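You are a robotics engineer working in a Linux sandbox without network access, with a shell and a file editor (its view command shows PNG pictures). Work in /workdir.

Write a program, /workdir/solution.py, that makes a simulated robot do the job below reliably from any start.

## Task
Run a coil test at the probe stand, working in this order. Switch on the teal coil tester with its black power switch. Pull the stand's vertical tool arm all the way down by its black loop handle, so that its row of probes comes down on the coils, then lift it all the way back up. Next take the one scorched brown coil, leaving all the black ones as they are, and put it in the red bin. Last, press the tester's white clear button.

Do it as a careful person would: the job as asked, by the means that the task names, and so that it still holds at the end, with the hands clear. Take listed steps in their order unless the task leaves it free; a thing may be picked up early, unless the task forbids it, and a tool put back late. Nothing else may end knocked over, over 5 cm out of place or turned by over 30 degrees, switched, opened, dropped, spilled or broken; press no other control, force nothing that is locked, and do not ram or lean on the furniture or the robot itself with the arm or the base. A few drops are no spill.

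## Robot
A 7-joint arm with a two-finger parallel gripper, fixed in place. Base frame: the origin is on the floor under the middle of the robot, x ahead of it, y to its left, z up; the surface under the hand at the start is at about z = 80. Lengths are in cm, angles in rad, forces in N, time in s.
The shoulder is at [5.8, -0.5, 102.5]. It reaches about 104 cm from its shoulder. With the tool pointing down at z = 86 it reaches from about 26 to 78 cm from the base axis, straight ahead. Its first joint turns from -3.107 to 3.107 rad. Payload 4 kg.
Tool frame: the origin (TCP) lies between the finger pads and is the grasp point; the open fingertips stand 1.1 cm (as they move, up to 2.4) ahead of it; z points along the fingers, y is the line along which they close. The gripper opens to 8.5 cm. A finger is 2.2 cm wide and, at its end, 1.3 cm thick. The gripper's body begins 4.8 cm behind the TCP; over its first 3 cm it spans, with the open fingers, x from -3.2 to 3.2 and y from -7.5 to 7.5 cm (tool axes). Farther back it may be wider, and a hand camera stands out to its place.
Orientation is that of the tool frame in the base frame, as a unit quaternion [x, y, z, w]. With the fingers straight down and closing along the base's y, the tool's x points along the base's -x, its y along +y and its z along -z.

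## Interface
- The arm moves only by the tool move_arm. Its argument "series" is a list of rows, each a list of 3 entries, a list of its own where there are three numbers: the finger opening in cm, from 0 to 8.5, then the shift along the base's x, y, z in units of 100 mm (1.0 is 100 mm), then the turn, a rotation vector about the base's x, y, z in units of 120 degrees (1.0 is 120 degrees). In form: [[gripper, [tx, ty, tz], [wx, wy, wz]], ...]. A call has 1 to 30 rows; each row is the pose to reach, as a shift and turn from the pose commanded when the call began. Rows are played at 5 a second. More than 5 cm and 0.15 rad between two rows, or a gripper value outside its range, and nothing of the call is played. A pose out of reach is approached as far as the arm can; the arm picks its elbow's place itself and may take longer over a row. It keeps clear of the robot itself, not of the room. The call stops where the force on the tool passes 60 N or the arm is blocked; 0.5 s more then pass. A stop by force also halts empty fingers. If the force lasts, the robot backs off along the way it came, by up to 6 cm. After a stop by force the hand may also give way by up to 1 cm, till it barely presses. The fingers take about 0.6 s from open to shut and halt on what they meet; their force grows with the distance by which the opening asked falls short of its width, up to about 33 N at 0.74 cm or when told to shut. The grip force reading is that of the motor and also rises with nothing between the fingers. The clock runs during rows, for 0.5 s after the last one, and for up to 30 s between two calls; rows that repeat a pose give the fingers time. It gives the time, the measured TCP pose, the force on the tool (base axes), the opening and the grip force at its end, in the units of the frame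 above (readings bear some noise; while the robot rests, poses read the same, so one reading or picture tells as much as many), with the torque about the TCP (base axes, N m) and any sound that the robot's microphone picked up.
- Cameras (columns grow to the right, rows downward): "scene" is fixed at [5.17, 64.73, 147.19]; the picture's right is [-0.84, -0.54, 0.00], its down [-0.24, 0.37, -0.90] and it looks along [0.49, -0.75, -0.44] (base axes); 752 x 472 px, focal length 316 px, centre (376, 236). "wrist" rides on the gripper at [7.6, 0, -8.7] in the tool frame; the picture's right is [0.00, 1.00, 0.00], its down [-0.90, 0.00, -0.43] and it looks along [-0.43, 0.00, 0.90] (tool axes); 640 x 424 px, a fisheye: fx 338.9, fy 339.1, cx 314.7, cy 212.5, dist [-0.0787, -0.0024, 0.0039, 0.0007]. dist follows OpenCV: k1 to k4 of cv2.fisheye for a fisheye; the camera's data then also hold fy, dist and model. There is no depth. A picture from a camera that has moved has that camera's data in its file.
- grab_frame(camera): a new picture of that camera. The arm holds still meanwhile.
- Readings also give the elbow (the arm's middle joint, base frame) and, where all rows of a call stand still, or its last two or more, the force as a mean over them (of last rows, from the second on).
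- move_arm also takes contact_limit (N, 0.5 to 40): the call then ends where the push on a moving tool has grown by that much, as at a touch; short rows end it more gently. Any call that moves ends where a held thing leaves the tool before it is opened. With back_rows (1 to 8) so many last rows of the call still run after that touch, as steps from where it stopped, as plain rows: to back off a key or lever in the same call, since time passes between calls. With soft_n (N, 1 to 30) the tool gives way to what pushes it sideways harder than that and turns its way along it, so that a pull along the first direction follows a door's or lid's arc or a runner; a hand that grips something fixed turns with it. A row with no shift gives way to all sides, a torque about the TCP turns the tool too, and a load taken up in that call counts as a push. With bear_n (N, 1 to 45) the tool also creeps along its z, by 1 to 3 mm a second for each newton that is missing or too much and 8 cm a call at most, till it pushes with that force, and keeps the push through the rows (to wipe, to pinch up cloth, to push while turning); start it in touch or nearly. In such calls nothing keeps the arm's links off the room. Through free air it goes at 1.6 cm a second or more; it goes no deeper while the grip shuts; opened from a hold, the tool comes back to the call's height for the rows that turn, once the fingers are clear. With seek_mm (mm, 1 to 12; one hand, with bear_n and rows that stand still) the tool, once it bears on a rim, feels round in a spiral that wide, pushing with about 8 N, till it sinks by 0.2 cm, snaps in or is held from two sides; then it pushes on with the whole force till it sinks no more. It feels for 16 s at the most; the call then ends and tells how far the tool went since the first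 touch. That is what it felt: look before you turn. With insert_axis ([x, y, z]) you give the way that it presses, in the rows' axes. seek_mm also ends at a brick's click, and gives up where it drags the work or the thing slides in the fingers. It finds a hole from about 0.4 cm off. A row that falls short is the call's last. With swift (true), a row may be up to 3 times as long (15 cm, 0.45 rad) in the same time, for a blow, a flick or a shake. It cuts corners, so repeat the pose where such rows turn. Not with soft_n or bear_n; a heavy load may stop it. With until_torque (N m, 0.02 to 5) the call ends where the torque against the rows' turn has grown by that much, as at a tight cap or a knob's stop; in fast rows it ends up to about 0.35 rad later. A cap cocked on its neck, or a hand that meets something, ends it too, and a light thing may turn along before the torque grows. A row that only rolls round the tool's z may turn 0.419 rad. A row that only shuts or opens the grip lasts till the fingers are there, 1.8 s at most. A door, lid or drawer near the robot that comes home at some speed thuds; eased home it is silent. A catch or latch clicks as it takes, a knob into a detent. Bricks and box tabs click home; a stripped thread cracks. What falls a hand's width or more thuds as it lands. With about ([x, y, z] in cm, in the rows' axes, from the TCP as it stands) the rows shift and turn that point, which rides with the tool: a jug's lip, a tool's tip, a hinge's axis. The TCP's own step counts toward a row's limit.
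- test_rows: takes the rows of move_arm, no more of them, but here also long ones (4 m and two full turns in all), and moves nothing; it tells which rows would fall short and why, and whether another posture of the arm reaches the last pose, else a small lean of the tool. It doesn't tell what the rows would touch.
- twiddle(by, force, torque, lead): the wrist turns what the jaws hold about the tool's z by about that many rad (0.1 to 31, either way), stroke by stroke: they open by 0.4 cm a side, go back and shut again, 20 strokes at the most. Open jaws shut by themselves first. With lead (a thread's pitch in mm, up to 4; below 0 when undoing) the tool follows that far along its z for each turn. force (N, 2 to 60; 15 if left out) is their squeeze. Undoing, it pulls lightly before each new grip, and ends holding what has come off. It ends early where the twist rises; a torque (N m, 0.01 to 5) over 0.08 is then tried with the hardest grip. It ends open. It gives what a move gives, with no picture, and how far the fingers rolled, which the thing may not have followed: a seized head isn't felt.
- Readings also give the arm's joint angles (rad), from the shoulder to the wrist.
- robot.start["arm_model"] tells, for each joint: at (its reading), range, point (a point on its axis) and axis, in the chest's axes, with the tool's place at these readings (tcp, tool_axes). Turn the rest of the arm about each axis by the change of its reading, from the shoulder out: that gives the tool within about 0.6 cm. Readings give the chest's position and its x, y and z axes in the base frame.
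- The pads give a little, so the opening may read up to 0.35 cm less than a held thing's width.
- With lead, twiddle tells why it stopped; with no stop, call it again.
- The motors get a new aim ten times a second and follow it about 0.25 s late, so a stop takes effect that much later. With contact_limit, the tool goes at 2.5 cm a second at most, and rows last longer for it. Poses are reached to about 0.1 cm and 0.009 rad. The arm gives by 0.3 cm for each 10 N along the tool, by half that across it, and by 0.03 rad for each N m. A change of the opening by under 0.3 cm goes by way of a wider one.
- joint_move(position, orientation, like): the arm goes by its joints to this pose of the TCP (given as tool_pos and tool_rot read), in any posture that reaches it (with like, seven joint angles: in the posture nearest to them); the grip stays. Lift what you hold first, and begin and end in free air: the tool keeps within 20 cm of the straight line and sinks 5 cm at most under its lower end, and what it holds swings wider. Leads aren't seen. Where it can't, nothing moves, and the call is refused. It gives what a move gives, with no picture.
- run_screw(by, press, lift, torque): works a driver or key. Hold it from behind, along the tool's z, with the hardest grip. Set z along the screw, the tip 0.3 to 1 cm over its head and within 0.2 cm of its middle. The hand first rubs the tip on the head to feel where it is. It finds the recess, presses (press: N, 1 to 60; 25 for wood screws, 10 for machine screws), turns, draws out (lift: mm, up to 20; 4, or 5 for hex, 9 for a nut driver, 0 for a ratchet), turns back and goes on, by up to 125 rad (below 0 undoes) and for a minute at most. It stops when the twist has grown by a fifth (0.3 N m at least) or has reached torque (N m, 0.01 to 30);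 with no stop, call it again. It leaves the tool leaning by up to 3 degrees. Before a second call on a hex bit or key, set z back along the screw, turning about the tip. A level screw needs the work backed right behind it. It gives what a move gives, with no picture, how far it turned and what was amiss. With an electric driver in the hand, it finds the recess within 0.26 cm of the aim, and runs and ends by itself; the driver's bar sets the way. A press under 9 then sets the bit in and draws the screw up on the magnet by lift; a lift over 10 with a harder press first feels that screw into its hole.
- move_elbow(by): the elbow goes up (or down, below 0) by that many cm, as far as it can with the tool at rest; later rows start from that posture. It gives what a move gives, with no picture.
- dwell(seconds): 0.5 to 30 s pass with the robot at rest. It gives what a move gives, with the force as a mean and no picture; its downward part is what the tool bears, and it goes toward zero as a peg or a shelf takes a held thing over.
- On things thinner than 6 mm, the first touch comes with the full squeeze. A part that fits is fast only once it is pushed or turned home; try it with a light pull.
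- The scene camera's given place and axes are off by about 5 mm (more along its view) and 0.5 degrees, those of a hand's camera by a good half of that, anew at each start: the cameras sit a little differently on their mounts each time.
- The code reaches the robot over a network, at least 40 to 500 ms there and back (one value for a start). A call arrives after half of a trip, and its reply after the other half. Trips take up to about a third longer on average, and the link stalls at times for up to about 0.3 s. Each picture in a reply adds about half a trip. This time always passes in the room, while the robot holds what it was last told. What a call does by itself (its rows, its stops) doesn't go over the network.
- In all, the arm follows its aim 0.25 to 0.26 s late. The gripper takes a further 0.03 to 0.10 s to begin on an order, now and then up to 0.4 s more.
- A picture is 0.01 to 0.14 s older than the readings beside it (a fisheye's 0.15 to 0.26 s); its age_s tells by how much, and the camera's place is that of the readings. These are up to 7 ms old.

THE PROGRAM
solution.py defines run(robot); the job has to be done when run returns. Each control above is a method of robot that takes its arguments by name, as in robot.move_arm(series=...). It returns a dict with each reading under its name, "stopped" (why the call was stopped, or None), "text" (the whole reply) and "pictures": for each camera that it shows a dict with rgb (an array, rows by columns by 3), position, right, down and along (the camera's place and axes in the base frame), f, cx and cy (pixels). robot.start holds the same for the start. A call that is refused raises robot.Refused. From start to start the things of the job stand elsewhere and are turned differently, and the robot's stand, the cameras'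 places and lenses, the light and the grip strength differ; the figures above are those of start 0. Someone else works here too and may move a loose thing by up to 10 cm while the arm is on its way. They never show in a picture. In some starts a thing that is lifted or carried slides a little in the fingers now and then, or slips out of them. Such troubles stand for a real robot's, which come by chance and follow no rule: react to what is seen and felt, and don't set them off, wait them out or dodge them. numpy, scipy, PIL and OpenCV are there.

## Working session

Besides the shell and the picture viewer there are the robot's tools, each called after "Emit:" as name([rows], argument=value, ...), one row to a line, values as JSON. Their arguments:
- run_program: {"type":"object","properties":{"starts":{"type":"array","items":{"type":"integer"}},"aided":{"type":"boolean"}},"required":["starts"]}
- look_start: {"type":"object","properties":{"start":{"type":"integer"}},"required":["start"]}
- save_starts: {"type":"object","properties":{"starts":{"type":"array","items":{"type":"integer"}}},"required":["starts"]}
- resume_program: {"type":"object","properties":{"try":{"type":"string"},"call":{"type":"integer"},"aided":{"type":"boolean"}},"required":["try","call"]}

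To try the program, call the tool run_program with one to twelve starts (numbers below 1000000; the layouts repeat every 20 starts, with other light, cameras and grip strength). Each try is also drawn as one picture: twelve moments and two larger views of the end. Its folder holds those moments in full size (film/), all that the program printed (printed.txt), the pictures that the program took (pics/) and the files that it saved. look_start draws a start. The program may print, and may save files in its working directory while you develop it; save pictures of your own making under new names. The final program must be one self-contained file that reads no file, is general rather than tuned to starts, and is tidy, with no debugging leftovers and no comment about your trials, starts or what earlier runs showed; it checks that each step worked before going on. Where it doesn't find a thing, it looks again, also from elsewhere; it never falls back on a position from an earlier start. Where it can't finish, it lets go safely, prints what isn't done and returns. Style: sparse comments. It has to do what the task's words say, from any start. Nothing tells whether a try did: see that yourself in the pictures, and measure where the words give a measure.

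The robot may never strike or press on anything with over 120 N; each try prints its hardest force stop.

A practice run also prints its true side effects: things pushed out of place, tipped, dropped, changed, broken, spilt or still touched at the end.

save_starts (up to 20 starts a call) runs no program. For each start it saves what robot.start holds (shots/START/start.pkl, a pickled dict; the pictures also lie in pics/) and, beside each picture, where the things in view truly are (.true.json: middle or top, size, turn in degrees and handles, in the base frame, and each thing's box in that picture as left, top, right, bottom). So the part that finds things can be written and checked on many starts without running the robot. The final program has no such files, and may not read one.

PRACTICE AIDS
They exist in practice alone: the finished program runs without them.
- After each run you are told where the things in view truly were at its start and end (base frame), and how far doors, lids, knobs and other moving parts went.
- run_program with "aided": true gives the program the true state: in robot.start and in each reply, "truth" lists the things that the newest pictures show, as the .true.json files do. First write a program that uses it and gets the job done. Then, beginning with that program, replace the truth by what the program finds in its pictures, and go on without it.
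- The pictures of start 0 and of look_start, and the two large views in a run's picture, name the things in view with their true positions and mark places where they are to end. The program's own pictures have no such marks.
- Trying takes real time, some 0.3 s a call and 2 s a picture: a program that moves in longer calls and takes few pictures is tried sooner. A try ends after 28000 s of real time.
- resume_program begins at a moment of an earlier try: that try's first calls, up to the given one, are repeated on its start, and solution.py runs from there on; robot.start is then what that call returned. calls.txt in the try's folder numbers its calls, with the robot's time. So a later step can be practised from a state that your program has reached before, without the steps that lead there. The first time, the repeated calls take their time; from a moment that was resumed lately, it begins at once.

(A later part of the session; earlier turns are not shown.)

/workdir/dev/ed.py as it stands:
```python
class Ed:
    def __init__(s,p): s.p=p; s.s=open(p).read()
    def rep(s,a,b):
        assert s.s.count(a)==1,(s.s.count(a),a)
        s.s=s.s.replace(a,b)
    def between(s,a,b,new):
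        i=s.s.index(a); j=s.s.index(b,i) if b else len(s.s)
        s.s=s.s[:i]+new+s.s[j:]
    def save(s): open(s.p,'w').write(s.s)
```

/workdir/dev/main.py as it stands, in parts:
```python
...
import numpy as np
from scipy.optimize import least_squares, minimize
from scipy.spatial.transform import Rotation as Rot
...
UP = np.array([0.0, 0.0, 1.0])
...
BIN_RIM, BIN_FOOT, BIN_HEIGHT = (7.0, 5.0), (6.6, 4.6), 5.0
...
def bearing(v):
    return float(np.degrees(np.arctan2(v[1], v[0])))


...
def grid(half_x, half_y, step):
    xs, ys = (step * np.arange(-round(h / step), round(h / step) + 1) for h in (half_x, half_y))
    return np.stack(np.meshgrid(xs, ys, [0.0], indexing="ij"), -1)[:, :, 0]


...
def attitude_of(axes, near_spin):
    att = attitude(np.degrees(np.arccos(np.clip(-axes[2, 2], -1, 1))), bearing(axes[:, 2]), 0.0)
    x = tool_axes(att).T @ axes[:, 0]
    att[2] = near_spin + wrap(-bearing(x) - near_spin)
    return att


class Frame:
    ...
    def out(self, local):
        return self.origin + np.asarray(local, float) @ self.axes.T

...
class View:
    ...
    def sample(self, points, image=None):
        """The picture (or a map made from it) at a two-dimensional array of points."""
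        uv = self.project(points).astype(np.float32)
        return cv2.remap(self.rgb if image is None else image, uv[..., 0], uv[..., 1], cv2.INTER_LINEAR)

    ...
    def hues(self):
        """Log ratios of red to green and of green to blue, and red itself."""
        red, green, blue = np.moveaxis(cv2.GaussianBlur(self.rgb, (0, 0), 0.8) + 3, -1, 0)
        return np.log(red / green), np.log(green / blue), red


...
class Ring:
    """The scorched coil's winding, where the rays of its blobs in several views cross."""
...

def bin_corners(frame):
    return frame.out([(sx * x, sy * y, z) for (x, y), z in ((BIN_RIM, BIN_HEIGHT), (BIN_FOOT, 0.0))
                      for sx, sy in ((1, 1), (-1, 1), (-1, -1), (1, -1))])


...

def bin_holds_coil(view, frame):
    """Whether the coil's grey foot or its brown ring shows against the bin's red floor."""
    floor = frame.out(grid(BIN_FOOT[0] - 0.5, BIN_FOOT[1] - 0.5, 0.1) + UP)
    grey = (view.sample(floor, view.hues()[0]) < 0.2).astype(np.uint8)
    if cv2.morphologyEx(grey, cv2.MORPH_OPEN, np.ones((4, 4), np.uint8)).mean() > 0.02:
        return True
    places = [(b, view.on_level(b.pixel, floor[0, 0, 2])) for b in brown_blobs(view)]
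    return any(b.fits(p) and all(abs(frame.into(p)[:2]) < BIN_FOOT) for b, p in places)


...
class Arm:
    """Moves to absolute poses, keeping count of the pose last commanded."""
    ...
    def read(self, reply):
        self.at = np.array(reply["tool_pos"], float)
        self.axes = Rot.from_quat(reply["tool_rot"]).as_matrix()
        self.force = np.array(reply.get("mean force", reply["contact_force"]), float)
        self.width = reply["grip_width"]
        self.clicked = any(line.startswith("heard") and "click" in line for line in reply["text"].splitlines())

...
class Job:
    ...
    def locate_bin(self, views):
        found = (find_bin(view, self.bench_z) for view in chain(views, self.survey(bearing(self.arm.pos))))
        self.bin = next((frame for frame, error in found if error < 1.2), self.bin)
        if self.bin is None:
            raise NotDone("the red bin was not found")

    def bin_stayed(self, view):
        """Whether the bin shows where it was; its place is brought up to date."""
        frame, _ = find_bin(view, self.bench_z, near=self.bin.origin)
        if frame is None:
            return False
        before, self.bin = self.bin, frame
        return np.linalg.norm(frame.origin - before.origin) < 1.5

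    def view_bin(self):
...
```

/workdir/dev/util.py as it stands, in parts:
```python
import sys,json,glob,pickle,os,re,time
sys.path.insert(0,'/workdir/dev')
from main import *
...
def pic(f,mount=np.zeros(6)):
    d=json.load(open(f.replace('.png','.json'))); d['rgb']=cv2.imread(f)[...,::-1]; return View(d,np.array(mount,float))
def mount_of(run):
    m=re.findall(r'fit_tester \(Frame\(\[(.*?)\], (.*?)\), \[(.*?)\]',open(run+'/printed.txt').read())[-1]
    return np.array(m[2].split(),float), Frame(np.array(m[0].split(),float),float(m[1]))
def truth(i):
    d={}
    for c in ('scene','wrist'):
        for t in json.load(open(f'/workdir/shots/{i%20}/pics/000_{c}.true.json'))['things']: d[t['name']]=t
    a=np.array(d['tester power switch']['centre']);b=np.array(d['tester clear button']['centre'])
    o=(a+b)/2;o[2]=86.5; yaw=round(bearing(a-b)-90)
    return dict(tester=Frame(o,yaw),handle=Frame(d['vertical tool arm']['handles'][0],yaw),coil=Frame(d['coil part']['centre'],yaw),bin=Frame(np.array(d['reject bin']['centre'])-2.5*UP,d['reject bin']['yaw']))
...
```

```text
78 t136.5 move_arm 4 [5.95, -42.3, 96.02] [ -1.   0. -68.] F [-0.22, 0.07, -0.98] Tz -0.03 w 0.63 q [-0.88, 0.49, 1.01, 1.73, -0.43, 1.18, -2.31] 
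79 picture wrist
    find_bin (Frame([  8.94 -40.37  80.15], 126.2), 0.80) [0.1s]
    choose [  0.    -0.   -65.12] [0.0s]
80 t138.4 move_arm 4 [9.36, -40.87, 101.72] [ -1.   0. -65.] F [0.06, 0.58, 0.21] Tz 0.0 w 0.63 q [-0.74, 0.39, 1.05, 1.66, -0.34, 1.3, -2.43] 
81 picture wrist
    find_bin (Frame([  7.3  -40.53  80.15], 95.2), 1.48) [0.1s]
    choose [  0.    -0.   -67.46] [0.0s]
82 t140.2 move_arm 3 [7.61, -41.14, 101.76] [ -0.   0. -68.] F [-0.27, 0.14, -0.43] Tz 0.02 w 0.63 q [-0.78, 0.4, 1.07, 1.65, -0.35, 1.31, -2.42] 
83 picture wrist
    find_bin (Frame([  7.2  -40.35  80.15], 95.4), 1.65) [0.2s]
    choose [  0.    -0.   -67.59] [0.0s]
    plan_release ([  0.    -0.   -67.59], [  5.92 -42.5   88.15]) [0.0s]
84 t142.3 move_arm 4 [5.82, -42.57, 96.11] [ -0.   0. -68.] F [-0.1, -0.47, -1.02] Tz 0.01 w 0.63 q [-0.89, 0.49, 1.01, 1.72, -0.44, 1.18, -2.31] 
85 picture wrist
    find_bin (Frame([  8.96 -40.39  80.15], 126.4), 0.79) [0.0s]
Stopped: the red bin did not stay in place. Not done: put the scorched coil in the bin; press the clear button; withdraw the hand.
86 t144.0 move_arm 3 [5.83, -42.5, 102.18] [ -0. -20. -68.] F [0.6, 0.1, 0.3] Tz -0.03 w 0.63 q [-0.5, 0.13, 1.21, 1.94, -0.22, 0.82, -2.51] 
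87 t150.7 move_arm 19 [5.92, -42.52, 88.12] [ -0. -20. -68.] F [0.3, 0.5, 0.6] Tz 0.01 w 0.67 q [-0.96, 0.39, 0.79, 2.21, -0.81, 0.42, -1.95] STOP stopped in row 15: the force on the tool changed by as much as was asked; the commanded pose now lies on the row's line, as far along as the tool got stopped in row 15: the force on the tool changed by as much as was asked; the commanded pose now lies on the row's line, as far along as the tool got
88 t152.4 move_arm 4 [5.93, -42.51, 88.12] [ -0. -20. -68.] F [0.06, -0.1, -0.16] Tz 0.0 w 2.21 q [-0.96, 0.39, 0.79, 2.21, -0.81, 0.42, -1.95] 
89 t156.3 move_arm 8 [5.99, -39.77, 95.58] [ -0. -20. -68.] F [0.6, -0.4, 0.9] Tz 0.03 w 2.21 q [-0.56, 0.18, 1.17, 2.16, -0.37, 0.59, -2.36] 
END

start 14: the program ran to its end; ended at 175 s after 97 calls; force stops 0; side effects: none; picture: runs/006_start14/film.png
truly, at the start (base frame, cm): tester power switch middle [71.2, 11.5, 88.1], turned to 0.0 degrees (shut 0.0, open 90.0); vertical tool arm middle [77.8, -22.9, 119.8], slid to 0.0 (shut 0.0, open 11.4); coil part middle [77.8, -29.9, 94.2], turned -90.0 degrees; reject bin middle [47.6, 8.8, 82.5], turned -57.0 degrees; tester clear button middle [71.2, 2.5, 87.1], slid to -0.0 (shut 0.0, open 0.4)
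truly, at the end (base frame, cm): tester power switch middle [71.2, 11.5, 88.1], turned to 90.0 degrees (shut 0.0, open 90.0); vertical tool arm middle [77.8, -22.9, 119.8], slid to 0.0 (shut 0.0, open 11.4); coil part middle [48.9, 8.6, 81.1], turned -67.0 degrees; reject bin middle [47.6, 8.8, 82.5], turned -57.0 degrees; tester clear button middle [71.2, 2.5, 87.1], slid to -0.0 (shut 0.0, open 0.4)
truly, parts that move: tester power switch turns from 0 (shut) to 90 (open) degrees: 0 at the start, 0 to 90 on the way, 90 at the end; vertical tool arm slides from 0 (shut) to 114 (open) mm: 0 at the start, 0 to 114 on the way, 0 at the end; tester clear button slides from 0 (shut) to 4 (open) mm: -0 at the start, -0 to 4 on the way, -0 at the end; second test probe slides from 0 (shut) to 6 (open) mm: -0 at the start, -0 to 3 on the way, -0 at the end; third test probe slides from 0 (shut) to 6 (open) mm: -0 at the start, -0 to 3.7 on the way, -0 at the end; fourth test probe slides from 0 (shut) to 6 (open) mm: -0 at the start, -0 to 3.9 on the way, -0 at the end; infeed speed switch turns from 0 (shut) to 90 (open) degrees: 0 at the start, 0 to 0 on the way, 0 at the end; infeed stop button slides from 0 (shut) to 4 (open) mm: -0 at the start, -0 to -0 on the way, -0 at the end
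  0.   31.31], [49.9   7.56 88.07]) [0.0s]
78 t145.7 move_arm 4 [49.86, 7.74, 96.03] [ 1. -1. 31.] F [0.27, 0.01, -0.8] Tz 0.03 w 0.62 q [2.84, -0.46, 2.5, 1.66, 0.31, 1.12, -3.02] 
79 picture wrist
    find_bin (Frame([47.6   8.71 80.07], 32.6), 0.32) [0.0s]
80 t150.2 move_arm 9 [49.93, 7.56, 88.02] [ 0. -1. 31.] F [-0.2, 0.1, -0.2] Tz 0.02 w 0.62 q [2.91, -0.56, 2.61, 1.78, 0.37, 0.9, -3.06] 
81 picture wrist
    find_bin (Frame([47.39  8.65 80.07], 32.3), 0.90) [0.1s]
82 t152.4 move_arm 4 [49.93, 7.54, 88.02] [ 1. -1. 31.] F [0.06, 0.0, -0.01] Tz 0.0 w 2.61 q [2.9, -0.56, 2.61, 1.78, 0.37, 0.89, -3.06] 
83 t153.9 move_arm 4 [49.81, 7.56, 95.99] [ 1. -1. 31.] F [0.3, -0.7, -0.8] Tz 0.01 w 2.61 q [2.86, -0.44, 2.55, 1.66, 0.29, 1.11, -2.99] 
    choose [ 0.    0.   31.57] [0.0s]
84 t155.5 move_arm 4 [48.16, 9.22, 101.38] [ 0. -1. 31.] F [-0.73, 0.08, 0.37] Tz 0.01 w 2.61 q [2.86, -0.36, 2.51, 1.6, 0.24, 1.25, -2.99] 
85 picture wrist
    find_bin (Frame([47.58  8.71 80.07], 32.5), 0.33) [0.1s]
    bin_holds_coil True [0.0s]
86 t158.1 move_arm 7 [64.62, 3.78, 104.05] [25.  2. 30.] F [0.87, 0.0, -0.1] Tz 0.0 w 8.51 q [2.75, -0.42, 2.54, 1.52, 0.34, 0.84, -2.9] 
87 picture wrist
88 t160.1 move_arm 4 [71.04, 2.28, 94.89] [ 5. -1. 27.] F [0.6, 0.2, 0.1] Tz 0.0 w 0.0 q [2.95, -0.87, 2.63, 0.91, 0.42, 1.35, -2.89] 
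89 t161.7 move_arm 4 [71.12, 2.32, 91.01] [ 0. -1. 27.] F [-0.2, 0.1, -0.7] Tz 0.0 w 0.0 q [2.96, -0.98, 2.6, 0.82, 0.46, 1.43, -2.89] 
90 t164.4 move_arm 10 [71.09, 2.46, 89.76] [ 0. -1. 27.] F [-0.69, 0.0, 2.18] Tz 0.03 w 0.0 q [2.96, -0.99, 2.6, 0.84, 0.47, 1.39, -2.9] 
91 t165.8 move_arm 3 [71.07, 2.48, 89.62] [ 1. -1. 27.] F [-0.69, -0.09, 3.09] Tz -0.03 w 0.0 q [2.96, -0.99, 2.6, 0.85, 0.47, 1.39, -2.9]  heard: click
92 t167.1 move_arm 3 [71.07, 2.48, 89.57] [ 0. -1. 27.] F [-1.42, -0.71, 4.54] Tz 0.04 w 0.0 q [2.96, -0.99, 2.6, 0.85, 0.47, 1.39, -2.9] 
93 t168.4 move_arm 3 [71.13, 2.48, 89.55] [ 1. -1. 27.] F [-2.68, -0.67, 8.73] Tz -0.02 w 0.0 q [2.96, -0.99, 2.6, 0.85, 0.47, 1.39, -2.9] 
94 t170.0 move_arm 4 [71.32, 2.6, 92.1] [ 0. -1. 27.] F [0.4, 0.3, -0.1] Tz -0.02 w 0.0 q [2.97, -0.98, 2.58, 0.78, 0.47, 1.46, -2.89] 
95 t172.0 move_arm 6 [64.64, 3.66, 104.36] [25.  1. 30.] F [-0.27, -0.1, 0.42] Tz 0.0 w 8.55 q [2.71, -0.43, 2.48, 1.51, 0.39, 0.86, -2.94] 
96 picture wrist
97 t175.3 move_arm 11 [37.47, 2.16, 127.11] [15.  0. 28.] F [-1.12, 0.17, 1.11] Tz -0.03 w 8.55 q [2.34, 0.2, 2.59, 1.3, -0.17, 1.75, -2.46] 
The coil test is done.
END

start 15: the program ran to its end; ended at 151 s after 84 calls; force stops 0; side effects: none; picture: runs/006_start15/film.png
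truly, at the start (base frame, cm): tester power switch middle [71.2, 11.5, 88.1], turned to 0.0 degrees (shut 0.0, open 90.0); vertical tool arm middle [77.8, -22.9, 119.8], slid to 0.0 (shut 0.0, open 11.4); coil part middle [77.8, -29.9, 94.2], turned -90.0 degrees; reject bin middle [44.5, -7.4, 82.5], turned 161.0 degrees; tester clear button middle [71.2, 2.5, 87.1], slid to -0.0 (shut 0.0, open 0.4)
truly, at the end (base frame, cm): tester power switch middle [71.2, 11.5, 88.1], turned to 90.0 degrees (shut 0.0, open 90.0); vertical tool arm middle [77.8, -22.9, 119.8], slid to 0.0 (shut 0.0, open 11.4); coil part middle [44.1, -6.0, 81.1], turned -54.0 degrees; reject bin middle [44.5, -7.4, 82.5], turned 161.0 degrees; tester clear button middle [71.2, 2.5, 87.1], slid to -0.0 (shut 0.0, open 0.4)
truly, parts that move: tester power switch turns from 0 (shut) to 90 (open) degrees: 0 at the start, 0 to 90 on the way, 90 at the end; vertical tool arm slides from 0 (shut) to 114 (open) mm: 0 at the start, 0 to 114 on the way, 0 at the end; tester clear button slides from 0 (shut) to 4 (open) mm: -0 at the start, -0 to 4 on the way, -0 at the end; second test probe slides from 0 (shut) to 6 (open) mm: -0 at the start, -0 to 3 on the way, -0 at the end; third test probe slides from 0 (shut) to 6 (open) mm: -0 at the start, -0 to 3.7 on the way, -0 at the end; fourth test probe slides from 0 (shut) to 6 (open) mm: -0 at the start, -0 to 3.9 on the way, -0 at the end; infeed speed switch turns from 0 (shut) to 90 (open) degrees: 0 at the start, 0 to 0 on the way, 0 at the end; infeed stop button slides from 0 (shut) to 4 (open) mm: -0 at the start, -0 to -0 on the way, -0 at the end
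n (Frame([44.29 -7.63 79.97], 71.0), 1.23) [0.1s]
    choose [ 0.   -0.    9.21] [0.0s]
    plan_release ([ 0.   -0.    9.21], [46.09 -9.37 87.97]) [0.0s]
66 t123.3 move_arm 4 [46.1, -9.39, 95.86] [-0. -0.  9.] F [0.56, -0.45, -0.85] Tz 0.01 w 0.63 q [0.6, 0.58, 1.28, 1.78, -0.59, 1.24, -2.14] 
67 picture wrist
    find_bin (Frame([44.51 -7.48 79.97], 70.8), 0.33) [0.1s]
68 t127.8 move_arm 9 [45.97, -9.34, 87.93] [-0. -0.  9.] F [-0.7, 1.1, -0.1] Tz -0.02 w 0.63 q [0.52, 0.69, 1.17, 1.9, -0.73, 1.06, -2.02] 
69 picture wrist
    find_bin (Frame([44.39 -7.48 79.97], 71.0), 0.54) [0.1s]
70 t129.9 move_arm 4 [45.98, -9.34, 87.96] [-0. -0.  9.] F [-0.21, 0.11, 0.16] Tz 0.02 w 2.61 q [0.52, 0.69, 1.18, 1.9, -0.73, 1.07, -2.02] 
71 t131.5 move_arm 4 [46.14, -9.35, 95.99] [-0. -0.  9.] F [0.0, 0.4, -0.5] Tz 0.01 w 2.61 q [0.6, 0.58, 1.28, 1.77, -0.59, 1.25, -2.14] 
    choose [ 0.   -0.    9.47] [0.0s]
72 t133.0 move_arm 4 [45.17, -7.45, 101.48] [ 0. -0. 10.] F [-0.24, -0.03, 0.85] Tz -0.04 w 2.61 q [0.73, 0.5, 1.39, 1.7, -0.5, 1.37, -2.23] 
73 picture wrist
    find_bin (Frame([44.51 -7.42 79.97], 70.9), 0.33) [0.1s]
    bin_holds_coil True [0.0s]
74 t135.9 move_arm 9 [64.74, 3.55, 104.07] [25.  3. 31.] F [0.51, 0.38, -0.27] Tz 0.01 w 8.53 q [0.75, 0.58, 1.18, 1.51, -0.79, 1.05, -2.06] 
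75 picture wrist
76 t137.8 move_arm 4 [71.25, 2.71, 94.95] [ 5. -0. 27.] F [0.0, 0.6, 0.0] Tz -0.01 w 0.02 q [0.39, 0.97, 1.02, 0.89, -0.81, 1.51, -2.33] 
77 t139.3 move_arm 4 [71.2, 2.48, 90.96] [-0.  0. 28.] F [-1.2, -0.2, 0.0] Tz 0.04 w 0.02 q [0.34, 1.06, 0.98, 0.8, -0.81, 1.57, -2.36] 
78 t142.0 move_arm 10 [71.29, 2.44, 89.67] [-0.  0. 28.] F [-0.69, -0.38, 2.78] Tz -0.02 w 0.02 q [0.34, 1.07, 0.98, 0.82, -0.82, 1.54, -2.35]  heard: click
79 t143.3 move_arm 3 [71.29, 2.45, 89.59] [-0.  0. 28.] F [-1.49, -0.06, 4.62] Tz 0.01 w 0.02 q [0.34, 1.07, 0.98, 0.83, -0.82, 1.54, -2.35] 
80 t144.6 move_arm 3 [71.29, 2.45, 89.59] [-0.  0. 28.] F [-2.11, -0.02, 7.62] Tz 0.01 w 0.02 q [0.34, 1.07, 0.98, 0.83, -0.82, 1.53, -2.35] 
81 t145.9 move_arm 3 [71.18, 2.3, 92.02] [-0.  0. 28.] F [-0.1, 0.6, -0.3] Tz -0.03 w 0.02 q [0.33, 1.06, 1.01, 0.78, -0.83, 1.6, -2.36] 
82 t147.8 move_arm 6 [64.44, 3.53, 104.21] [25.  3. 31.] F [-0.62, 0.23, 0.44] Tz 0.01 w 8.46 q [0.76, 0.57, 1.19, 1.52, -0.8, 1.05, -2.05] 
83 picture wrist
84 t151.1 move_arm 11 [37.44, 2.17, 127.11] [15.  1. 29.] F [-0.95, -0.47, 0.3] Tz 0.03 w 8.46 q [1.83, 0.31, 2.37, 1.3, -0.37, 1.83, -2.22] 
The coil test is done.
END

start 18: the program ran to its end; ended at 153 s after 86 calls; force stops 0; side effects: none; picture: runs/006_start18/film.png
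truly, at the start (base frame, cm): tester power switch middle [62.0, -24.5, 88.1], turned to 0.0 degrees (shut 0.0, open 90.0); vertical tool arm middle [42.4, -53.5, 119.8], slid to 0.0 (shut 0.0, open 11.4); coil part middle [37.4, -58.5, 94.2], turned -135.0 degrees; reject bin middle [2.1, -58.8, 82.5], turned -89.0 degrees; tester clear button middle [55.7, -30.9, 87.1], slid to -0.0 (shut 0.0, open 0.4)
truly, at the end (base frame, cm): tester power switch middle [62.0, -24.5, 88.1], turned to 90.0 degrees (shut 0.0, open 90.0); vertical tool arm middle [42.4, -53.5, 119.8], slid to 0.0 (shut 0.0, open 11.4); coil part middle [1.3, -58.1, 81.1], turned -170.0 degrees; reject bin middle [2.1, -58.7, 82.5], turned -89.0 degrees; tester clear button middle [55.7, -30.9, 87.1], slid to -0.0 (shut 0.0, open 0.4); fourth test probe middle [46.5, -50.3, 108.0], slid to -0.0 (shut 0.0, open 0.6); fifth test probe middle [43.5, -53.2, 108.0], slid to -0.0 (shut 0.0, open 0.6); sixth test probe middle [42.2, -54.6, 108.0], slid to -0.0 (shut 0.0, open 0.6); seventh test probe middle [39.2, -57.5, 108.0], slid to -0.0 (shut 0.0, open 0.6)
truly, parts that move: tester power switch turns from 0 (shut) to 90 (open) degrees: 0 at the start, 0 to 90 on the way, 90 at the end; vertical tool arm slides from 0 (shut) to 114 (open) mm: 0 at the start, 0 to 114 on the way, 0 at the end; tester clear button slides from 0 (shut) to 4 (open) mm: -0 at the start, -0 to 4 on the way, -0 at the end; first test probe slides from 0 (shut) to 6 (open) mm: -0 at the start, -0 to -0 on the way, -0 at the end; second test probe slides from 0 (shut) to 6 (open) mm: -0 at the start, -0 to 3 on the way, -0 at the end; third test probe slides from 0 (shut) to 6 (open) mm: -0 at the start, -0 to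 3.7 on the way, -0 at the end; fourth test probe slides from 0 (shut) to 6 (open) mm: -0 at the start, -0 to 3.9 on the way, -0 at the end; fifth test probe slides from 0 (shut) to 6 (open) mm: -0 at the start, -0 to 3.8 on the way, -0 at the end
6), 1.51) [0.1s]
    choose [ -0.    -0.   -74.62] [0.0s]
    plan_release ([ -0.    -0.   -74.62], [  0.21 -60.61  88.03]) [0.0s]
68 t126.1 move_arm 4 [0.24, -60.56, 96.22] [ -0.   0. -75.] F [-0.35, -0.14, -0.64] Tz -0.01 w 0.64 q [1.3, -0.8, 2.8, 0.95, 0.25, 1.42, -2.89] 
69 picture wrist
    find_bin (Frame([  2.06 -58.77  80.03], 0.8), 0.34) [0.1s]
70 t130.3 move_arm 9 [0.12, -60.64, 88.08] [ -0.   0. -75.] F [-0.4, 0.0, 2.5] Tz -0.01 w 0.64 q [1.3, -0.87, 2.83, 1.09, 0.26, 1.22, -2.9] 
71 picture wrist
    find_bin (Frame([  2.07 -58.74  80.03], 0.8), 0.34) [0.1s]
72 t132.1 move_arm 4 [0.17, -60.58, 88.03] [ -0.   0. -75.] F [-0.04, -0.1, 0.26] Tz 0.03 w 2.7 q [1.3, -0.87, 2.83, 1.1, 0.26, 1.22, -2.91] 
73 t133.5 move_arm 4 [0.05, -60.67, 96.08] [ -0.   0. -75.] F [0.4, 0.4, -0.2] Tz 0.01 w 2.7 q [1.29, -0.81, 2.79, 0.95, 0.26, 1.42, -2.89] 
    choose [ -0.    -0.   -74.29] [0.0s]
74 t134.9 move_arm 4 [2.24, -59.45, 101.52] [ -1.   0. -75.] F [-0.02, -0.03, 0.16] Tz 0.0 w 2.7 q [1.34, -0.75, 2.8, 0.89, 0.24, 1.54, -2.9] 
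75 picture wrist
    find_bin (Frame([  2.07 -58.74  80.03], 1.1), 0.32) [0.1s]
    bin_holds_coil True [0.0s]
76 t139.1 move_arm 17 [50.81, -27.43, 104.16] [ 21. -12.  -5.] F [0.47, 0.17, 0.07] Tz -0.02 w 8.53 q [1.92, -0.3, 2.35, 1.71, 0.32, 0.8, -2.91] 
77 picture wrist
78 t140.6 move_arm 4 [55.31, -30.75, 95.02] [ 4. -3. -7.] F [0.4, -0.3, -0.4] Tz -0.02 w 0.0 q [2.22, -0.73, 2.49, 1.26, 0.47, 1.22, -3.0] 
79 t142.1 move_arm 4 [55.51, -30.88, 91.04] [-0. -1. -7.] F [-0.6, -0.4, 0.0] Tz 0.02 w 0.0 q [2.25, -0.83, 2.51, 1.19, 0.49, 1.26, -3.0] 
80 t144.7 move_arm 10 [55.61, -30.95, 89.7] [-0. -1. -7.] F [0.43, -0.2, 2.49] Tz 0.01 w 0.0 q [2.25, -0.84, 2.52, 1.21, 0.5, 1.23, -3.0]  heard: click
81 t145.9 move_arm 3 [55.61, -30.96, 89.58] [-0. -1. -7.] F [0.08, 0.28, 3.36] Tz -0.01 w 0.0 q [2.25, -0.85, 2.52, 1.2, 0.5, 1.24, -3.0] 
82 t147.1 move_arm 3 [55.61, -30.96, 89.57] [-0. -1. -7.] F [-1.27, 0.78, 6.59] Tz 0.0 w 0.0 q [2.25, -0.85, 2.52, 1.21, 0.5, 1.24, -3.0] 
83 t148.3 move_arm 3 [55.54, -30.91, 91.95] [-0. -1. -7.] F [-0.7, 0.2, -0.4] Tz -0.03 w 0.0 q [2.26, -0.82, 2.53, 1.17, 0.47, 1.29, -2.98] 
84 t150.1 move_arm 6 [50.71, -27.44, 104.11] [ 21. -13.  -5.] F [-0.26, 0.58, 0.04] Tz 0.0 w 8.49 q [1.92, -0.3, 2.34, 1.71, 0.34, 0.8, -2.92] 
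85 picture wrist
86 t152.8 move_arm 10 [33.03, -17.86, 126.97] [13. -8. -9.] F [-0.76, 0.39, 0.57] Tz 0.02 w 8.49 q [1.62, 0.18, 2.54, 1.28, -0.2, 1.75, -2.45] 
The coil test is done.
END

start 19: the program ran to its end; ended at 150 s after 86 calls; force stops 0; side effects: none; picture: runs/006_start19/film.png
truly, at the start (base frame, cm): tester power switch middle [66.2, 11.5, 88.1], turned to 0.0 degrees (shut 0.0, open 90.0); vertical tool arm middle [72.8, -22.9, 119.8], slid to 0.0 (shut 0.0, open 11.4); coil part middle [72.8, -29.9, 94.2], turned -90.0 degrees; reject bin middle [51.4, -60.2, 82.5], turned -27.0 degrees; tester clear button middle [66.2, 2.5, 87.1], slid to -0.0 (shut 0.0, open 0.4)
truly, at the end (base frame, cm): tester power switch middle [66.2, 11.5, 88.1], turned to 90.0 degrees (shut 0.0, open 90.0); vertical tool arm middle [72.8, -22.9, 119.8], slid to 0.0 (shut 0.0, open 11.4); coil part middle [51.4, -61.1, 81.1], turned -137.0 degrees; reject bin middle [51.4, -60.2, 82.5], turned -27.0 degrees; tester clear button middle [66.2, 2.5, 87.1], slid to -0.0 (shut 0.0, open 0.4)
truly, parts that move: tester power switch turns from 0 (shut) to 90 (open) degrees: 0 at the start, 0 to 90 on the way, 90 at the end; vertical tool arm slides from 0 (shut) to 114 (open) mm: 0 at the start, 0 to 114 on the way, 0 at the end; tester clear button slides from 0 (shut) to 4 (open) mm: -0 at the start, -0 to 4 on the way, -0 at the end; second test probe slides from 0 (shut) to 6 (open) mm: -0 at the start, -0 to 3 on the way, -0 at the end; third test probe slides from 0 (shut) to 6 (open) mm: -0 at the start, -0 to 3.7 on the way, -0 at the end; fourth test probe slides from 0 (shut) to 6 (open) mm: -0 at the start, -0 to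 3.9 on the way, -0 at the end; infeed speed switch turns from 0 (shut) to 90 (open) degrees: 0 at the start, 0 to 0 on the way, 0 at the end; infeed stop button slides from 0 (shut) to 4 (open) mm: -0 at the start, -0 to -0 on the way, -0 at the end
3], 62.2), 0.24) [0.1s]
    choose [ 12.1  -15.92 -32.76] [0.3s]
    plan_release ([ 12.1  -15.92 -32.76], [ 50.52 -61.34  88.4 ]) [0.3s]
68 t123.0 move_arm 4 [50.53, -61.22, 96.52] [ 12. -16. -33.] F [0.43, -0.87, -0.46] Tz 0.02 w 0.63 q [-0.66, 1.02, 0.96, 0.74, -0.88, 1.3, -2.46] 
69 picture wrist
    find_bin (Frame([ 51.26 -60.08  79.93], 62.5), 0.26) [0.1s]
70 t127.3 move_arm 9 [50.44, -61.36, 88.34] [ 12. -16. -33.] F [-1.2, -0.2, 2.5] Tz -0.02 w 0.63 q [-0.62, 1.09, 0.95, 0.89, -0.95, 1.13, -2.36] 
71 picture wrist
    find_bin (Frame([ 51.25 -60.02  79.93], 62.3), 0.31) [0.1s]
72 t129.1 move_arm 4 [50.44, -61.38, 88.26] [ 12. -16. -34.] F [-0.2, -0.04, 0.23] Tz 0.02 w 2.58 q [-0.62, 1.09, 0.96, 0.9, -0.95, 1.13, -2.37] 
73 t130.4 move_arm 4 [50.45, -61.25, 96.34] [ 12. -16. -34.] F [-0.5, -0.5, -0.8] Tz 0.0 w 2.58 q [-0.66, 1.02, 0.98, 0.74, -0.89, 1.3, -2.47] 
    choose [  9.08 -11.94 -32.75] [0.1s]
74 t132.0 move_arm 4 [48.58, -55.95, 100.8] [  9. -12. -33.] F [-0.55, 0.64, 0.97] Tz 0.01 w 2.58 q [-0.59, 0.93, 1.03, 0.79, -0.84, 1.44, -2.47] 
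75 picture wrist
    find_bin (Frame([ 51.28 -60.08  79.93], 62.3), 0.22) [0.1s]
    bin_holds_coil True [0.0s]
76 t136.3 move_arm 18 [59.73, 3.27, 103.8] [25.  2. 31.] F [0.3, 0.74, 0.21] Tz 0.03 w 8.48 q [0.74, 0.36, 0.95, 1.69, -0.5, 0.85, -2.23] 
77 picture wrist
78 t137.9 move_arm 4 [66.12, 2.53, 94.9] [ 5. -1. 27.] F [0.1, -0.2, 0.6] Tz -0.02 w 0.0 q [0.44, 0.8, 0.84, 1.17, -0.59, 1.31, -2.33] 
79 t139.3 move_arm 4 [66.05, 2.49, 90.97] [ 0. -1. 27.] F [0.6, -0.6, 0.4] Tz 0.03 w 0.0 q [0.4, 0.89, 0.81, 1.11, -0.6, 1.36, -2.34] 
80 t141.9 move_arm 10 [66.1, 2.48, 89.58] [ 0. -1. 27.] F [-1.09, -1.12, 3.92] Tz -0.03 w 0.0 q [0.4, 0.9, 0.8, 1.13, -0.61, 1.33, -2.34]  heard: click
81 t143.1 move_arm 3 [66.1, 2.48, 89.57] [ 0. -1. 27.] F [-1.97, -1.12, 5.74] Tz 0.01 w 0.0 q [0.4, 0.9, 0.8, 1.13, -0.61, 1.33, -2.34] 
82 t144.3 move_arm 3 [66.1, 2.48, 89.56] [ 0. -1. 27.] F [-3.13, -1.64, 8.76] Tz -0.03 w 0.0 q [0.4, 0.9, 0.8, 1.13, -0.61, 1.33, -2.34] 
83 t145.4 move_arm 3 [66.04, 2.43, 92.05] [ 0. -1. 27.] F [1.0, -0.1, 0.3] Tz 0.04 w 0.0 q [0.39, 0.88, 0.81, 1.1, -0.59, 1.38, -2.35] 
84 t147.2 move_arm 6 [59.49, 3.53, 104.07] [25.  2. 31.] F [-0.33, -0.19, 0.42] Tz -0.02 w 8.51 q [0.76, 0.35, 0.97, 1.69, -0.5, 0.86, -2.23] 
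85 picture wrist
86 t149.9 move_arm 10 [37.46, 2.1, 127.0] [15.  0. 29.] F [-0.5, -0.24, 0.93] Tz -0.01 w 8.51 q [1.09, -0.22, 0.7, 1.3, 0.24, 1.75, -2.95] 
The coil test is done.
END
```

```bash
cd /workdir && cat > /tmp/a.py <<'E'
import sys; sys.path.insert(0,'dev')
from util import *
ims=[]
for run,ks in (('runs/006_start9',(-1,-2)),('runs/006_start12',(-1,-2)),('runs/006_start0',(-6,-4))):
    fs=sorted(glob.glob(run+'/pics/*wrist.png'))
    for k in ks:
        v=pic(fs[k],mount_of(run)[0]); warm,yellow,red=v.hues()
        mask = ((warm > 0.35) & (yellow < 0.55 * warm) & (red > 30)).astype(np.uint8)
        mask = cv2.morphologyEx(mask, cv2.MORPH_CLOSE, np.ones((5, 5), np.uint8))
        im=np.ascontiguousarray(v.rgb[...,::-1].astype(np.uint8))
        cv2.drawContours(im,cv2.findContours(mask, cv2.RETR_EXTERNAL, cv2.CHAIN_APPROX_NONE)[0],-1,(0,255,0),1)
        ims.append(im)
cv2.imwrite('v/a.png',np.vstack([np.hstack(ims[k:k+2]) for k in (0,2,4)]))
E
python3 /tmp/a.py
```

```text
(no output)
```

View /workdir/v/a.png

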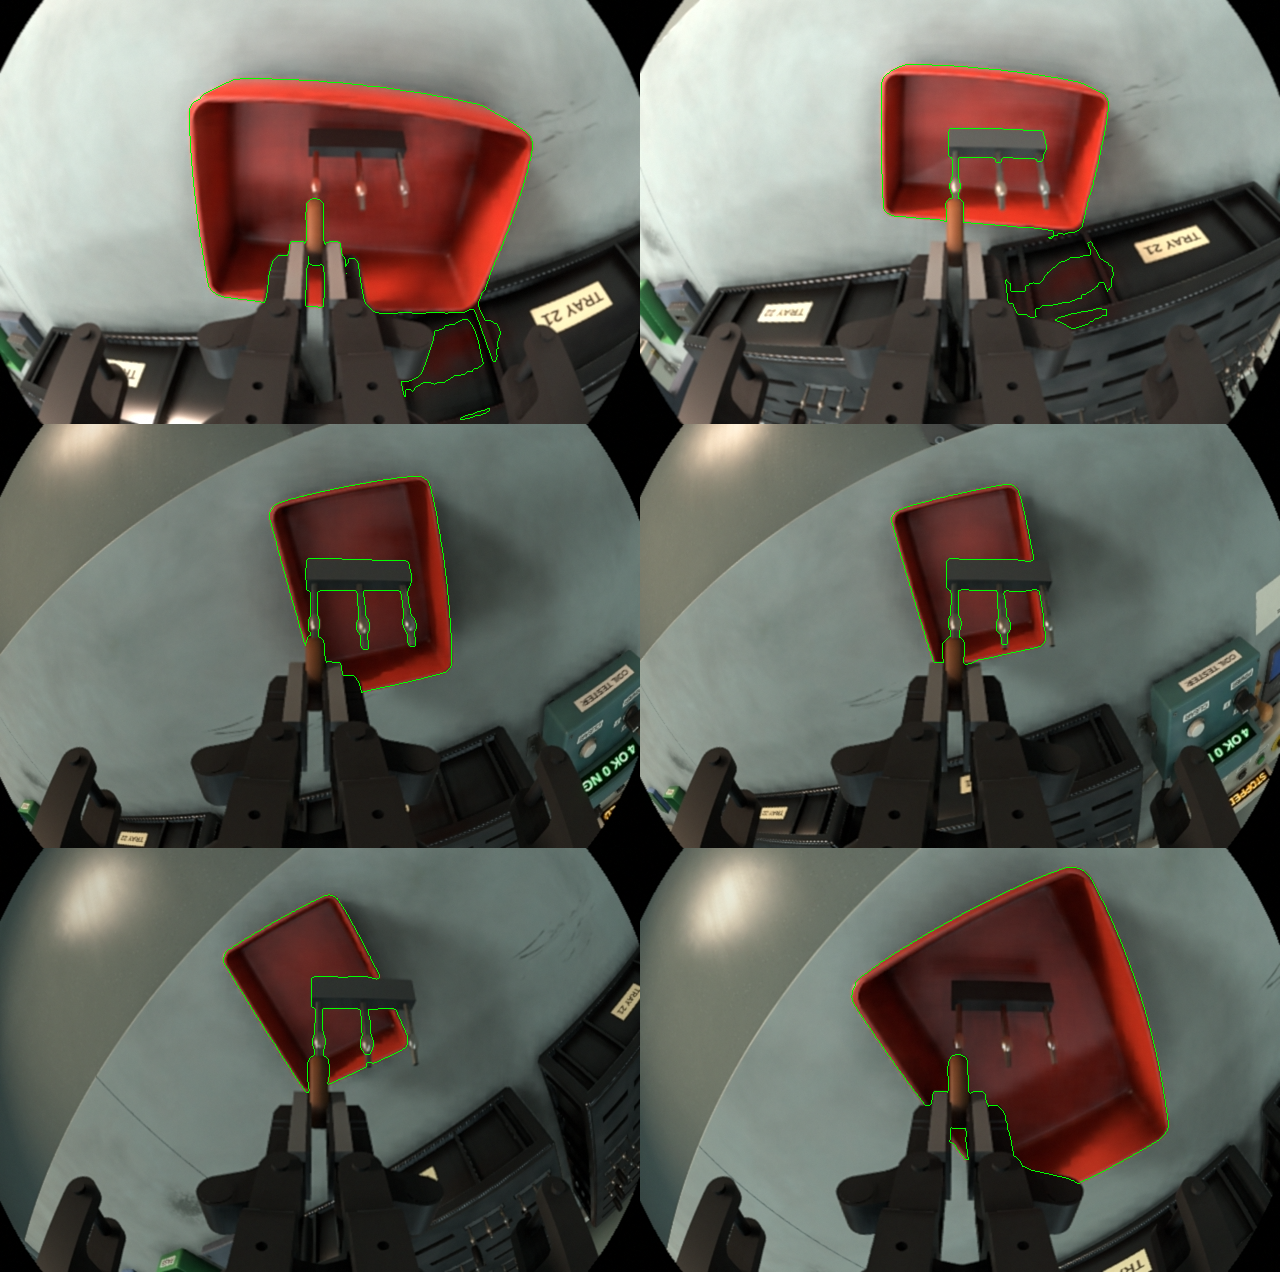

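```bash
cd /workdir && cat > /tmp/edit.py <<'E'
import sys; sys.path.insert(0,'/workdir/dev')
from ed import Ed
e=Ed('/workdir/dev/main.py')
e.between('def bin_corners','def bin_holds_coil','''def bin_pattern(view, frame, step):
    """The bin's silhouette on the level of its rim, with a negative band around it."""
    rays = frame.out([(sx * x, sy * y, z) for (x, y), z in ((BIN_RIM, BIN_HEIGHT), (BIN_FOOT, 0.0))
                      for sx, sy in product((1, -1), repeat=2)]) - view.position
    corners = view.position + rays * rays[0, 2] / rays[:, 2:] - frame.origin
    half = round(22 / step)
    hull = cv2.convexHull(np.round(16 * (corners[:, 1::-1] / step + half)).astype(np.int32))
    inside = cv2.fillConvexPoly(np.zeros((2 * half + 1,) * 2, np.float32), hull, 1.0, shift=4)
    band = cv2.dilate(inside, cv2.getStructuringElement(cv2.MORPH_ELLIPSE, (2 * round(1.5 / step) + 1,) * 2))
    return (2 * inside - band) / inside.sum()


def find_bin(view, bench_z, near=None):
    """Best match of the bin's silhouette with what is red, anywhere or near a place: (score, frame)."""
    def match(place, yaws, span, step):
        plane = grid(22 + span, 22 + span, step) + place
        seen, half = view.sample(plane + BIN_HEIGHT * UP, redness), round(22 / step)
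        scores = np.array([cv2.matchTemplate(seen, bin_pattern(view, Frame(place, yaw), step), cv2.TM_CCORR)
                           for yaw in yaws])
        n, i, j = np.unravel_index(scores.argmax(), scores.shape)
        return float(scores.max()), Frame(plane[i + half, j + half], yaws[n])

    warm, yellow, red = view.hues()
    redness = np.where((warm > 0.35) & (yellow < 0.55 * warm) & (red > 30), 1, -0.3 * (red > 12)).astype(np.float32)
    plane = grid(105, 105, 1.0) + bench_z * UP if near is None else grid(14, 14, 1.0) + near
    share = cv2.blur(np.maximum(view.sample(plane + BIN_HEIGHT * UP, redness), 0), (11, 11))
    found = [(0.0, None)]
    while share.max() > 0.2 and len(found) < 7:
        i, j = np.unravel_index(share.argmax(), share.shape)
        cv2.circle(share, (int(j), int(i)), 14, 0, -1)
        _, frame = match(plane[i, j], np.arange(0, 180, 10), 10, 0.5)
        found.append(match(frame.origin, frame.yaw + np.arange(-10, 11, 2), 2, 0.2))
    return max(found, key=lambda f: f[0])


''')
e.rep("from scipy.optimize import least_squares, minimize","from scipy.optimize import least_squares, minimize")
e.save()
E
python3 /tmp/edit.py; cat > /tmp/a.py <<'E'
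import sys; sys.path.insert(0,'dev')
import main
from util import *
def show(f,m,i,near):
    v=pic(f,m); t=truth(i)['bin']
    e,fr=main.find_bin(v,80.,t.origin+[3,-4,0] if near else None)
    return ' | %4.2f %4.1f %4.0f'%(e,np.linalg.norm(fr.origin-t.origin),(fr.yaw-t.yaw)%180-90) if fr else ' |   none        '
t0=time.time()
for i in range(20):
    s=''.join(show(f'shots/{i}/pics/000_{c}.png',np.zeros(6),i,0) for c in('scene','wrist'))
    run=f'runs/006_start{i}'
    if os.path.exists(run):
        fs=sorted(glob.glob(run+'/pics/*wrist.png'))
        fs=fs[-4:] if i in (9,12) else fs[-6:-2]
        s+='   '+''.join(show(f,mount_of(run)[0],i,1) for f in fs)
    print('%2d'%i,s)
print(time.time()-t0)
E
python3 /tmp/a.py
```

```text
 0  | 1.00  0.5    4 | 1.09  0.5    0    | 0.89  0.0    0 | 0.94  0.0    0 | 0.87  0.0    0 | 1.04  0.0    0
 1  | 1.11  0.5    1 | 1.09  0.4   -1
 2  | 1.02  2.0   -2 | 1.08  1.1    0    | 0.96  0.1    0 | 0.88  0.0    0 | 0.84  0.0    2 | 1.05  0.1    0
 3  | 0.95  0.9    7 | 1.03  0.8    1    | 0.89  0.2   -1 | 0.93  0.2   -1 | 0.83  0.2    1 | 1.03  0.4   -1
 4  | 1.12  0.4    1 | 1.07  0.7   -1
 5  | 1.10  0.5    0 | 1.10  0.1    0
 6  | 1.10  1.1    0 | 1.12  0.8    0
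 7  | 1.04  1.8   -4 | 1.14  0.4    0    | 0.90  0.2    0 | 0.96  0.2    0 | 0.87  0.1    0 | 1.07  0.2    0
 8  | 1.01  2.7    0 | 1.02  0.3   -4
 9  | 0.98  1.4   -2 | 1.11  0.5   -2    | 0.98  0.3    0 | 0.92  0.2    0 | 0.98  0.2   -2 | 0.95  0.4   -2
10  | 0.92  0.9    1 | 0.76  0.3    1    | 0.95  0.0    1 | 0.95  0.2   -1 | 0.89  0.4   -1 | 1.06  0.2    1
11  | 1.11  0.9    0 | 0.96  0.3   -2    | 0.90  0.2    2 | 0.93  0.2    0 | 0.84  0.2    2 | 1.02  0.0    2
12  | 0.95  2.2   -4 | 1.13  0.2    0    | 0.87  0.0    0 | 0.93  0.0    0 | 0.88  0.0    0 | 0.89  0.0    0
13  | 1.10  0.8    1 | 1.10  0.6   -1
14  | 1.00  0.7    1 | 1.11  0.4    1    | 0.93  0.0    1 | 0.90  0.0    1 | 0.81  0.2    1 | 1.04  0.2    1
15  | 1.10  1.0    1 | 1.12  0.5   -1    | 0.89  0.0   -1 | 0.94  0.0    1 | 0.86  0.0   -1 | 1.06  0.0   -1
16  | 0.92  1.8   -2 | 1.09  0.4    0
17  | 1.13  0.2    1 | 1.12  0.2   -1
18  | 1.13  0.9   -1 | 0.32  2.9   75    | 0.90  0.0   -1 | 0.95  0.0   -1 | 0.98  0.2   -1 | 1.06  0.2   -1
19  | 1.09  1.1   -1 | 1.04  0.3   -1    | 0.92  0.2   -1 | 0.98  0.2   -1 | 0.92  0.2   -1 | 1.04  0.2   -1
49.194162368774414
```

```bash
cd /workdir && cat > /tmp/edit.py <<'E'
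import sys; sys.path.insert(0,'/workdir/dev')
from ed import Ed
e=Ed('/workdir/dev/main.py')
e.rep("next((frame for frame, error in found if error < 1.2), self.bin)","next((frame for score, frame in found if score > 0.7), self.bin)")
e.rep('''        frame, _ = find_bin(view, self.bench_z, near=self.bin.origin)
        if frame is None:
            return False
        before, self.bin = self.bin, frame
        return np.linalg.norm(frame.origin - before.origin) < 1.5
''','''        score, frame = find_bin(view, self.bench_z, near=self.bin.origin)
        if score < 0.3:
            return False
        before, self.bin = self.bin, frame
        return score > 0.6 and np.linalg.norm(frame.origin - before.origin) < 1.5
''')
e.save()
E
python3 /tmp/edit.py
cat > dev/debug.py <<'E'


# ======== debug wrapper
import time as _time
import builtins as _b
np.set_printoptions(precision=2, suppress=True, linewidth=220)
_DROPS = None
_log = []
def _p(*a): _log.append(' '.join(str(x) for x in a))
def print(*a): _p(*a); _b.print(*a)
_run = run
def _fmt(v):
    if isinstance(v, Frame): return f"Frame({np.round(v.origin,2)}, {v.yaw:.1f})"
    if isinstance(v, (tuple, list)): return '(' + ', '.join(_fmt(x) for x in v) + ')'
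    if isinstance(v, dict): return str(list(v))
    if isinstance(v, (float, np.floating)): return '%.2f' % v
    if isinstance(v, Blob): return 'blob%s' % np.round(v.pixel).astype(int)
    if isinstance(v, Ring): return 'ring(%s miss %.2f dir %.0f %s)' % (np.round(v.point, 2), v.miss, bearing(v.direction), _fmt(v.blobs))
    if isinstance(v, View): return 'view'
    return str(v)
def _wrapped(f, name):
    def g(*a, **k):
        t = _time.process_time(); r = f(*a, **k); _p('   ', name, _fmt(r), '[%.1fs]' % (_time.process_time() - t)); return r
    return g
for _n in 'find_tester match_panel read_labels fit_tester knob_turn display_lit display_change find_handle find_bin find_rings bin_holds_coil'.split():
    if _n in globals(): globals()[_n] = _wrapped(globals()[_n], _n)
Ring.seen_again = _wrapped(Ring.seen_again, 'seen_again')
for _n in 'plan_grasp plan_release find_coil'.split(): setattr(Job, _n, _wrapped(getattr(Job, _n), _n))
_arms = []
_init = Arm.__init__
def _init2(s, r): _init(s, r); _arms.append(s)
Arm.__init__ = _init2
class _Spy:
    def __init__(s, r):
        s.r = r; s.start = r.start; s.Refused = r.Refused; s.n = 0; s.rows = 0
        rng = np.random.default_rng(int(np.asarray(r.start['pictures']['wrist']['rgb'], np.int64).sum()))
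        s.drop = int(rng.integers(*_DROPS)) if _DROPS else None
    def __getattr__(s, name):
        f = getattr(s.r, name)
        def g(**k):
            dropped = False
            if name == 'move_arm' and s.drop is not None and _arms and _arms[0].carrying:
                rows = k['series']
                if s.rows + len(rows) >= s.drop:
                    cut = s.drop - s.rows
                    k = dict(series=rows[:cut] + [[3.0] + list(rows[min(cut + d, len(rows) - 1)][1:]) for d in (0, 0)])
                    f(**k); s.n += 1
                    k = dict(series=[[0.0, [0, 0, 0], [0, 0, 0]]] * 3)
                    dropped = True; print('TEST DROP after row', s.drop); s.drop = None
                s.rows += len(rows)
            rep = f(**k); s.n += 1
            if dropped: rep = dict(rep, stopped='test drop')
            if name == 'grab_frame':
                _p(s.n, 'picture', k['camera'])
                for t in rep.get('truth') or []:
                    if t['name'] in ('reject bin',) or t['name'] == 'coil part' and t.get('tilt', 0) > 4: _p('      truth', t['name'], t['centre'], t['yaw'], t['tilt'])
            elif 'tool_pos' in rep:
                extra = [l for l in rep['text'].split('\n') if not l.startswith(('t:', 'tool_', 'contact_f', 'torque', 'grip_w', 'finger_f', 'joint', 'elbow', 'chest', 'mean f', 'stopped'))]
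                _p(s.n, 't%.1f' % rep['t'], len(k.get('series', [])), rep['tool_pos'], attitude_of(Rot.from_quat(rep['tool_rot']).as_matrix(), 90).round(0), 'F', np.round(rep.get('mean force', rep['contact_force']), 1).tolist(), 'w', rep['grip_width'], 'q', np.round(rep['joint angles'], 2).tolist(), 'STOP ' + str(rep['stopped'])[:90] if rep['stopped'] else '', *extra)
                if rep['stopped'] and 'torque grew' not in rep['stopped']: _b.print(s.n, rep['tool_pos'], str(rep['stopped'])[:110])
            return rep
        return g
def run(robot):
    try:
        _run(_Spy(robot))
    finally:
        open('log.txt', 'w').write('\n'.join(_log) + '\n')
E
sed -i "s#run+'/printed.txt'#(run+'/log.txt' if os.path.exists(run+'/log.txt') else run+'/printed.txt')#" dev/util.py
cat > dev/build.sh <<'E'
#!/bin/bash
cd /workdir; cat dev/main.py dev/debug.py > solution.py
[ -n "$1" ] && sed -i "s/^_DROPS = None/_DROPS = ($1)/" solution.py
python3 -c "import solution" && echo built
E
chmod +x dev/build.sh; dev/build.sh 3,34
cat > /tmp/a.py <<'E'
import glob,re,numpy as np
for f in sorted(glob.glob('runs/006*/printed.txt')):
    s=open(f).read()
    q=np.array([eval(m) for m in re.findall(r' q (\[.*?\])',s)])
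    print(f[5:17],'handle',re.findall(r'find_handle \(Frame.*?\), (.*?)\)',s),'fit',re.findall(r'fit_tester.*, (.*?)\) \[',s),'knob',re.findall(r'knob_turn (.*?) ',s),'|q|max',abs(q).max(0),'q4min',q[:,3].min(),'q6min',abs(q[:,5]).min(),'oor',s.count('out of reach'),'stops',s.count('STOP'))
E
python3 /tmp/a.py
```

```text
built
006_start0/p handle ['0.74', '0.74', '0.71'] fit ['0.08'] knob ['4.00', '94.00'] |q|max [2.88 0.84 2.77 2.18 0.89 1.76 3.05] q4min 0.97 q6min 0.08 oor 0 stops 1
006_start10/ handle ['0.69', '0.69', '0.65'] fit ['0.09'] knob ['0.00', '92.00'] |q|max [1.47 0.96 0.92 1.96 1.69 1.72 2.82] q4min 0.91 q6min 0.44 oor 0 stops 1
006_start11/ handle ['0.68', '0.69', '0.67'] fit ['0.10'] knob ['0.00', '96.00'] |q|max [1.51 1.2  2.36 2.04 1.94 1.91 2.42] q4min 0.74 q6min 0.97 oor 0 stops 1
006_start12/ handle ['0.65', '0.65', '0.63'] fit ['0.12'] knob ['2.00', '94.00'] |q|max [1.49 0.8  1.21 2.21 1.7  1.32 2.64] q4min 1.33 q6min 0.4 oor 0 stops 2
006_start14/ handle ['0.71', '0.72', '0.70'] fit ['0.11'] knob ['2.00', '92.00'] |q|max [3.01 1.05 2.73 1.9  1.1  1.75 3.06] q4min 0.78 q6min 0.0 oor 0 stops 1
006_start15/ handle ['0.66', '0.65', '0.67'] fit ['0.08'] knob ['2.00', '96.00'] |q|max [1.83 1.07 2.37 1.91 1.88 1.83 2.36] q4min 0.78 q6min 0.55 oor 0 stops 0
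006_start18/ handle ['0.67', '0.67', '0.65'] fit ['0.12'] knob ['2.00', '88.00'] |q|max [2.26 0.87 2.83 2.27 2.4  1.75 3.  ] q4min 0.87 q6min 0.06 oor 0 stops 1
006_start19/ handle ['0.70', '0.70', '0.72'] fit ['0.11'] knob ['0.00', '98.00'] |q|max [1.09 1.09 1.03 2.   1.9  1.75 2.95] q4min 0.74 q6min 0.42 oor 0 stops 1
006_start2/p handle ['0.64', '0.65', '0.64'] fit ['0.10'] knob ['2.00', '94.00'] |q|max [1.4  1.05 0.89 1.79 1.69 1.72 2.82] q4min 0.66 q6min 0.48 oor 0 stops 1
006_start3/p handle ['0.72', '0.71', '0.71'] fit ['0.08'] knob ['2.00', '96.00'] |q|max [0.81 1.02 0.77 1.97 2.08 1.72 2.84] q4min 0.7 q6min 0.35 oor 0 stops 1
006_start7/p handle ['0.74', '0.72', '0.72'] fit ['0.10'] knob ['0.00', '94.00'] |q|max [1.22 0.91 2.28 2.1  1.8  1.81 2.63] q4min 1.25 q6min 0.4 oor 0 stops 1
006_start9/p handle ['0.63', '0.63', '0.64'] fit ['0.17'] knob ['0.00', '94.00'] |q|max [1.43 1.01 0.75 1.87 1.86 1.6  2.63] q4min 0.71 q6min 0.4 oor 0 stops 2
```

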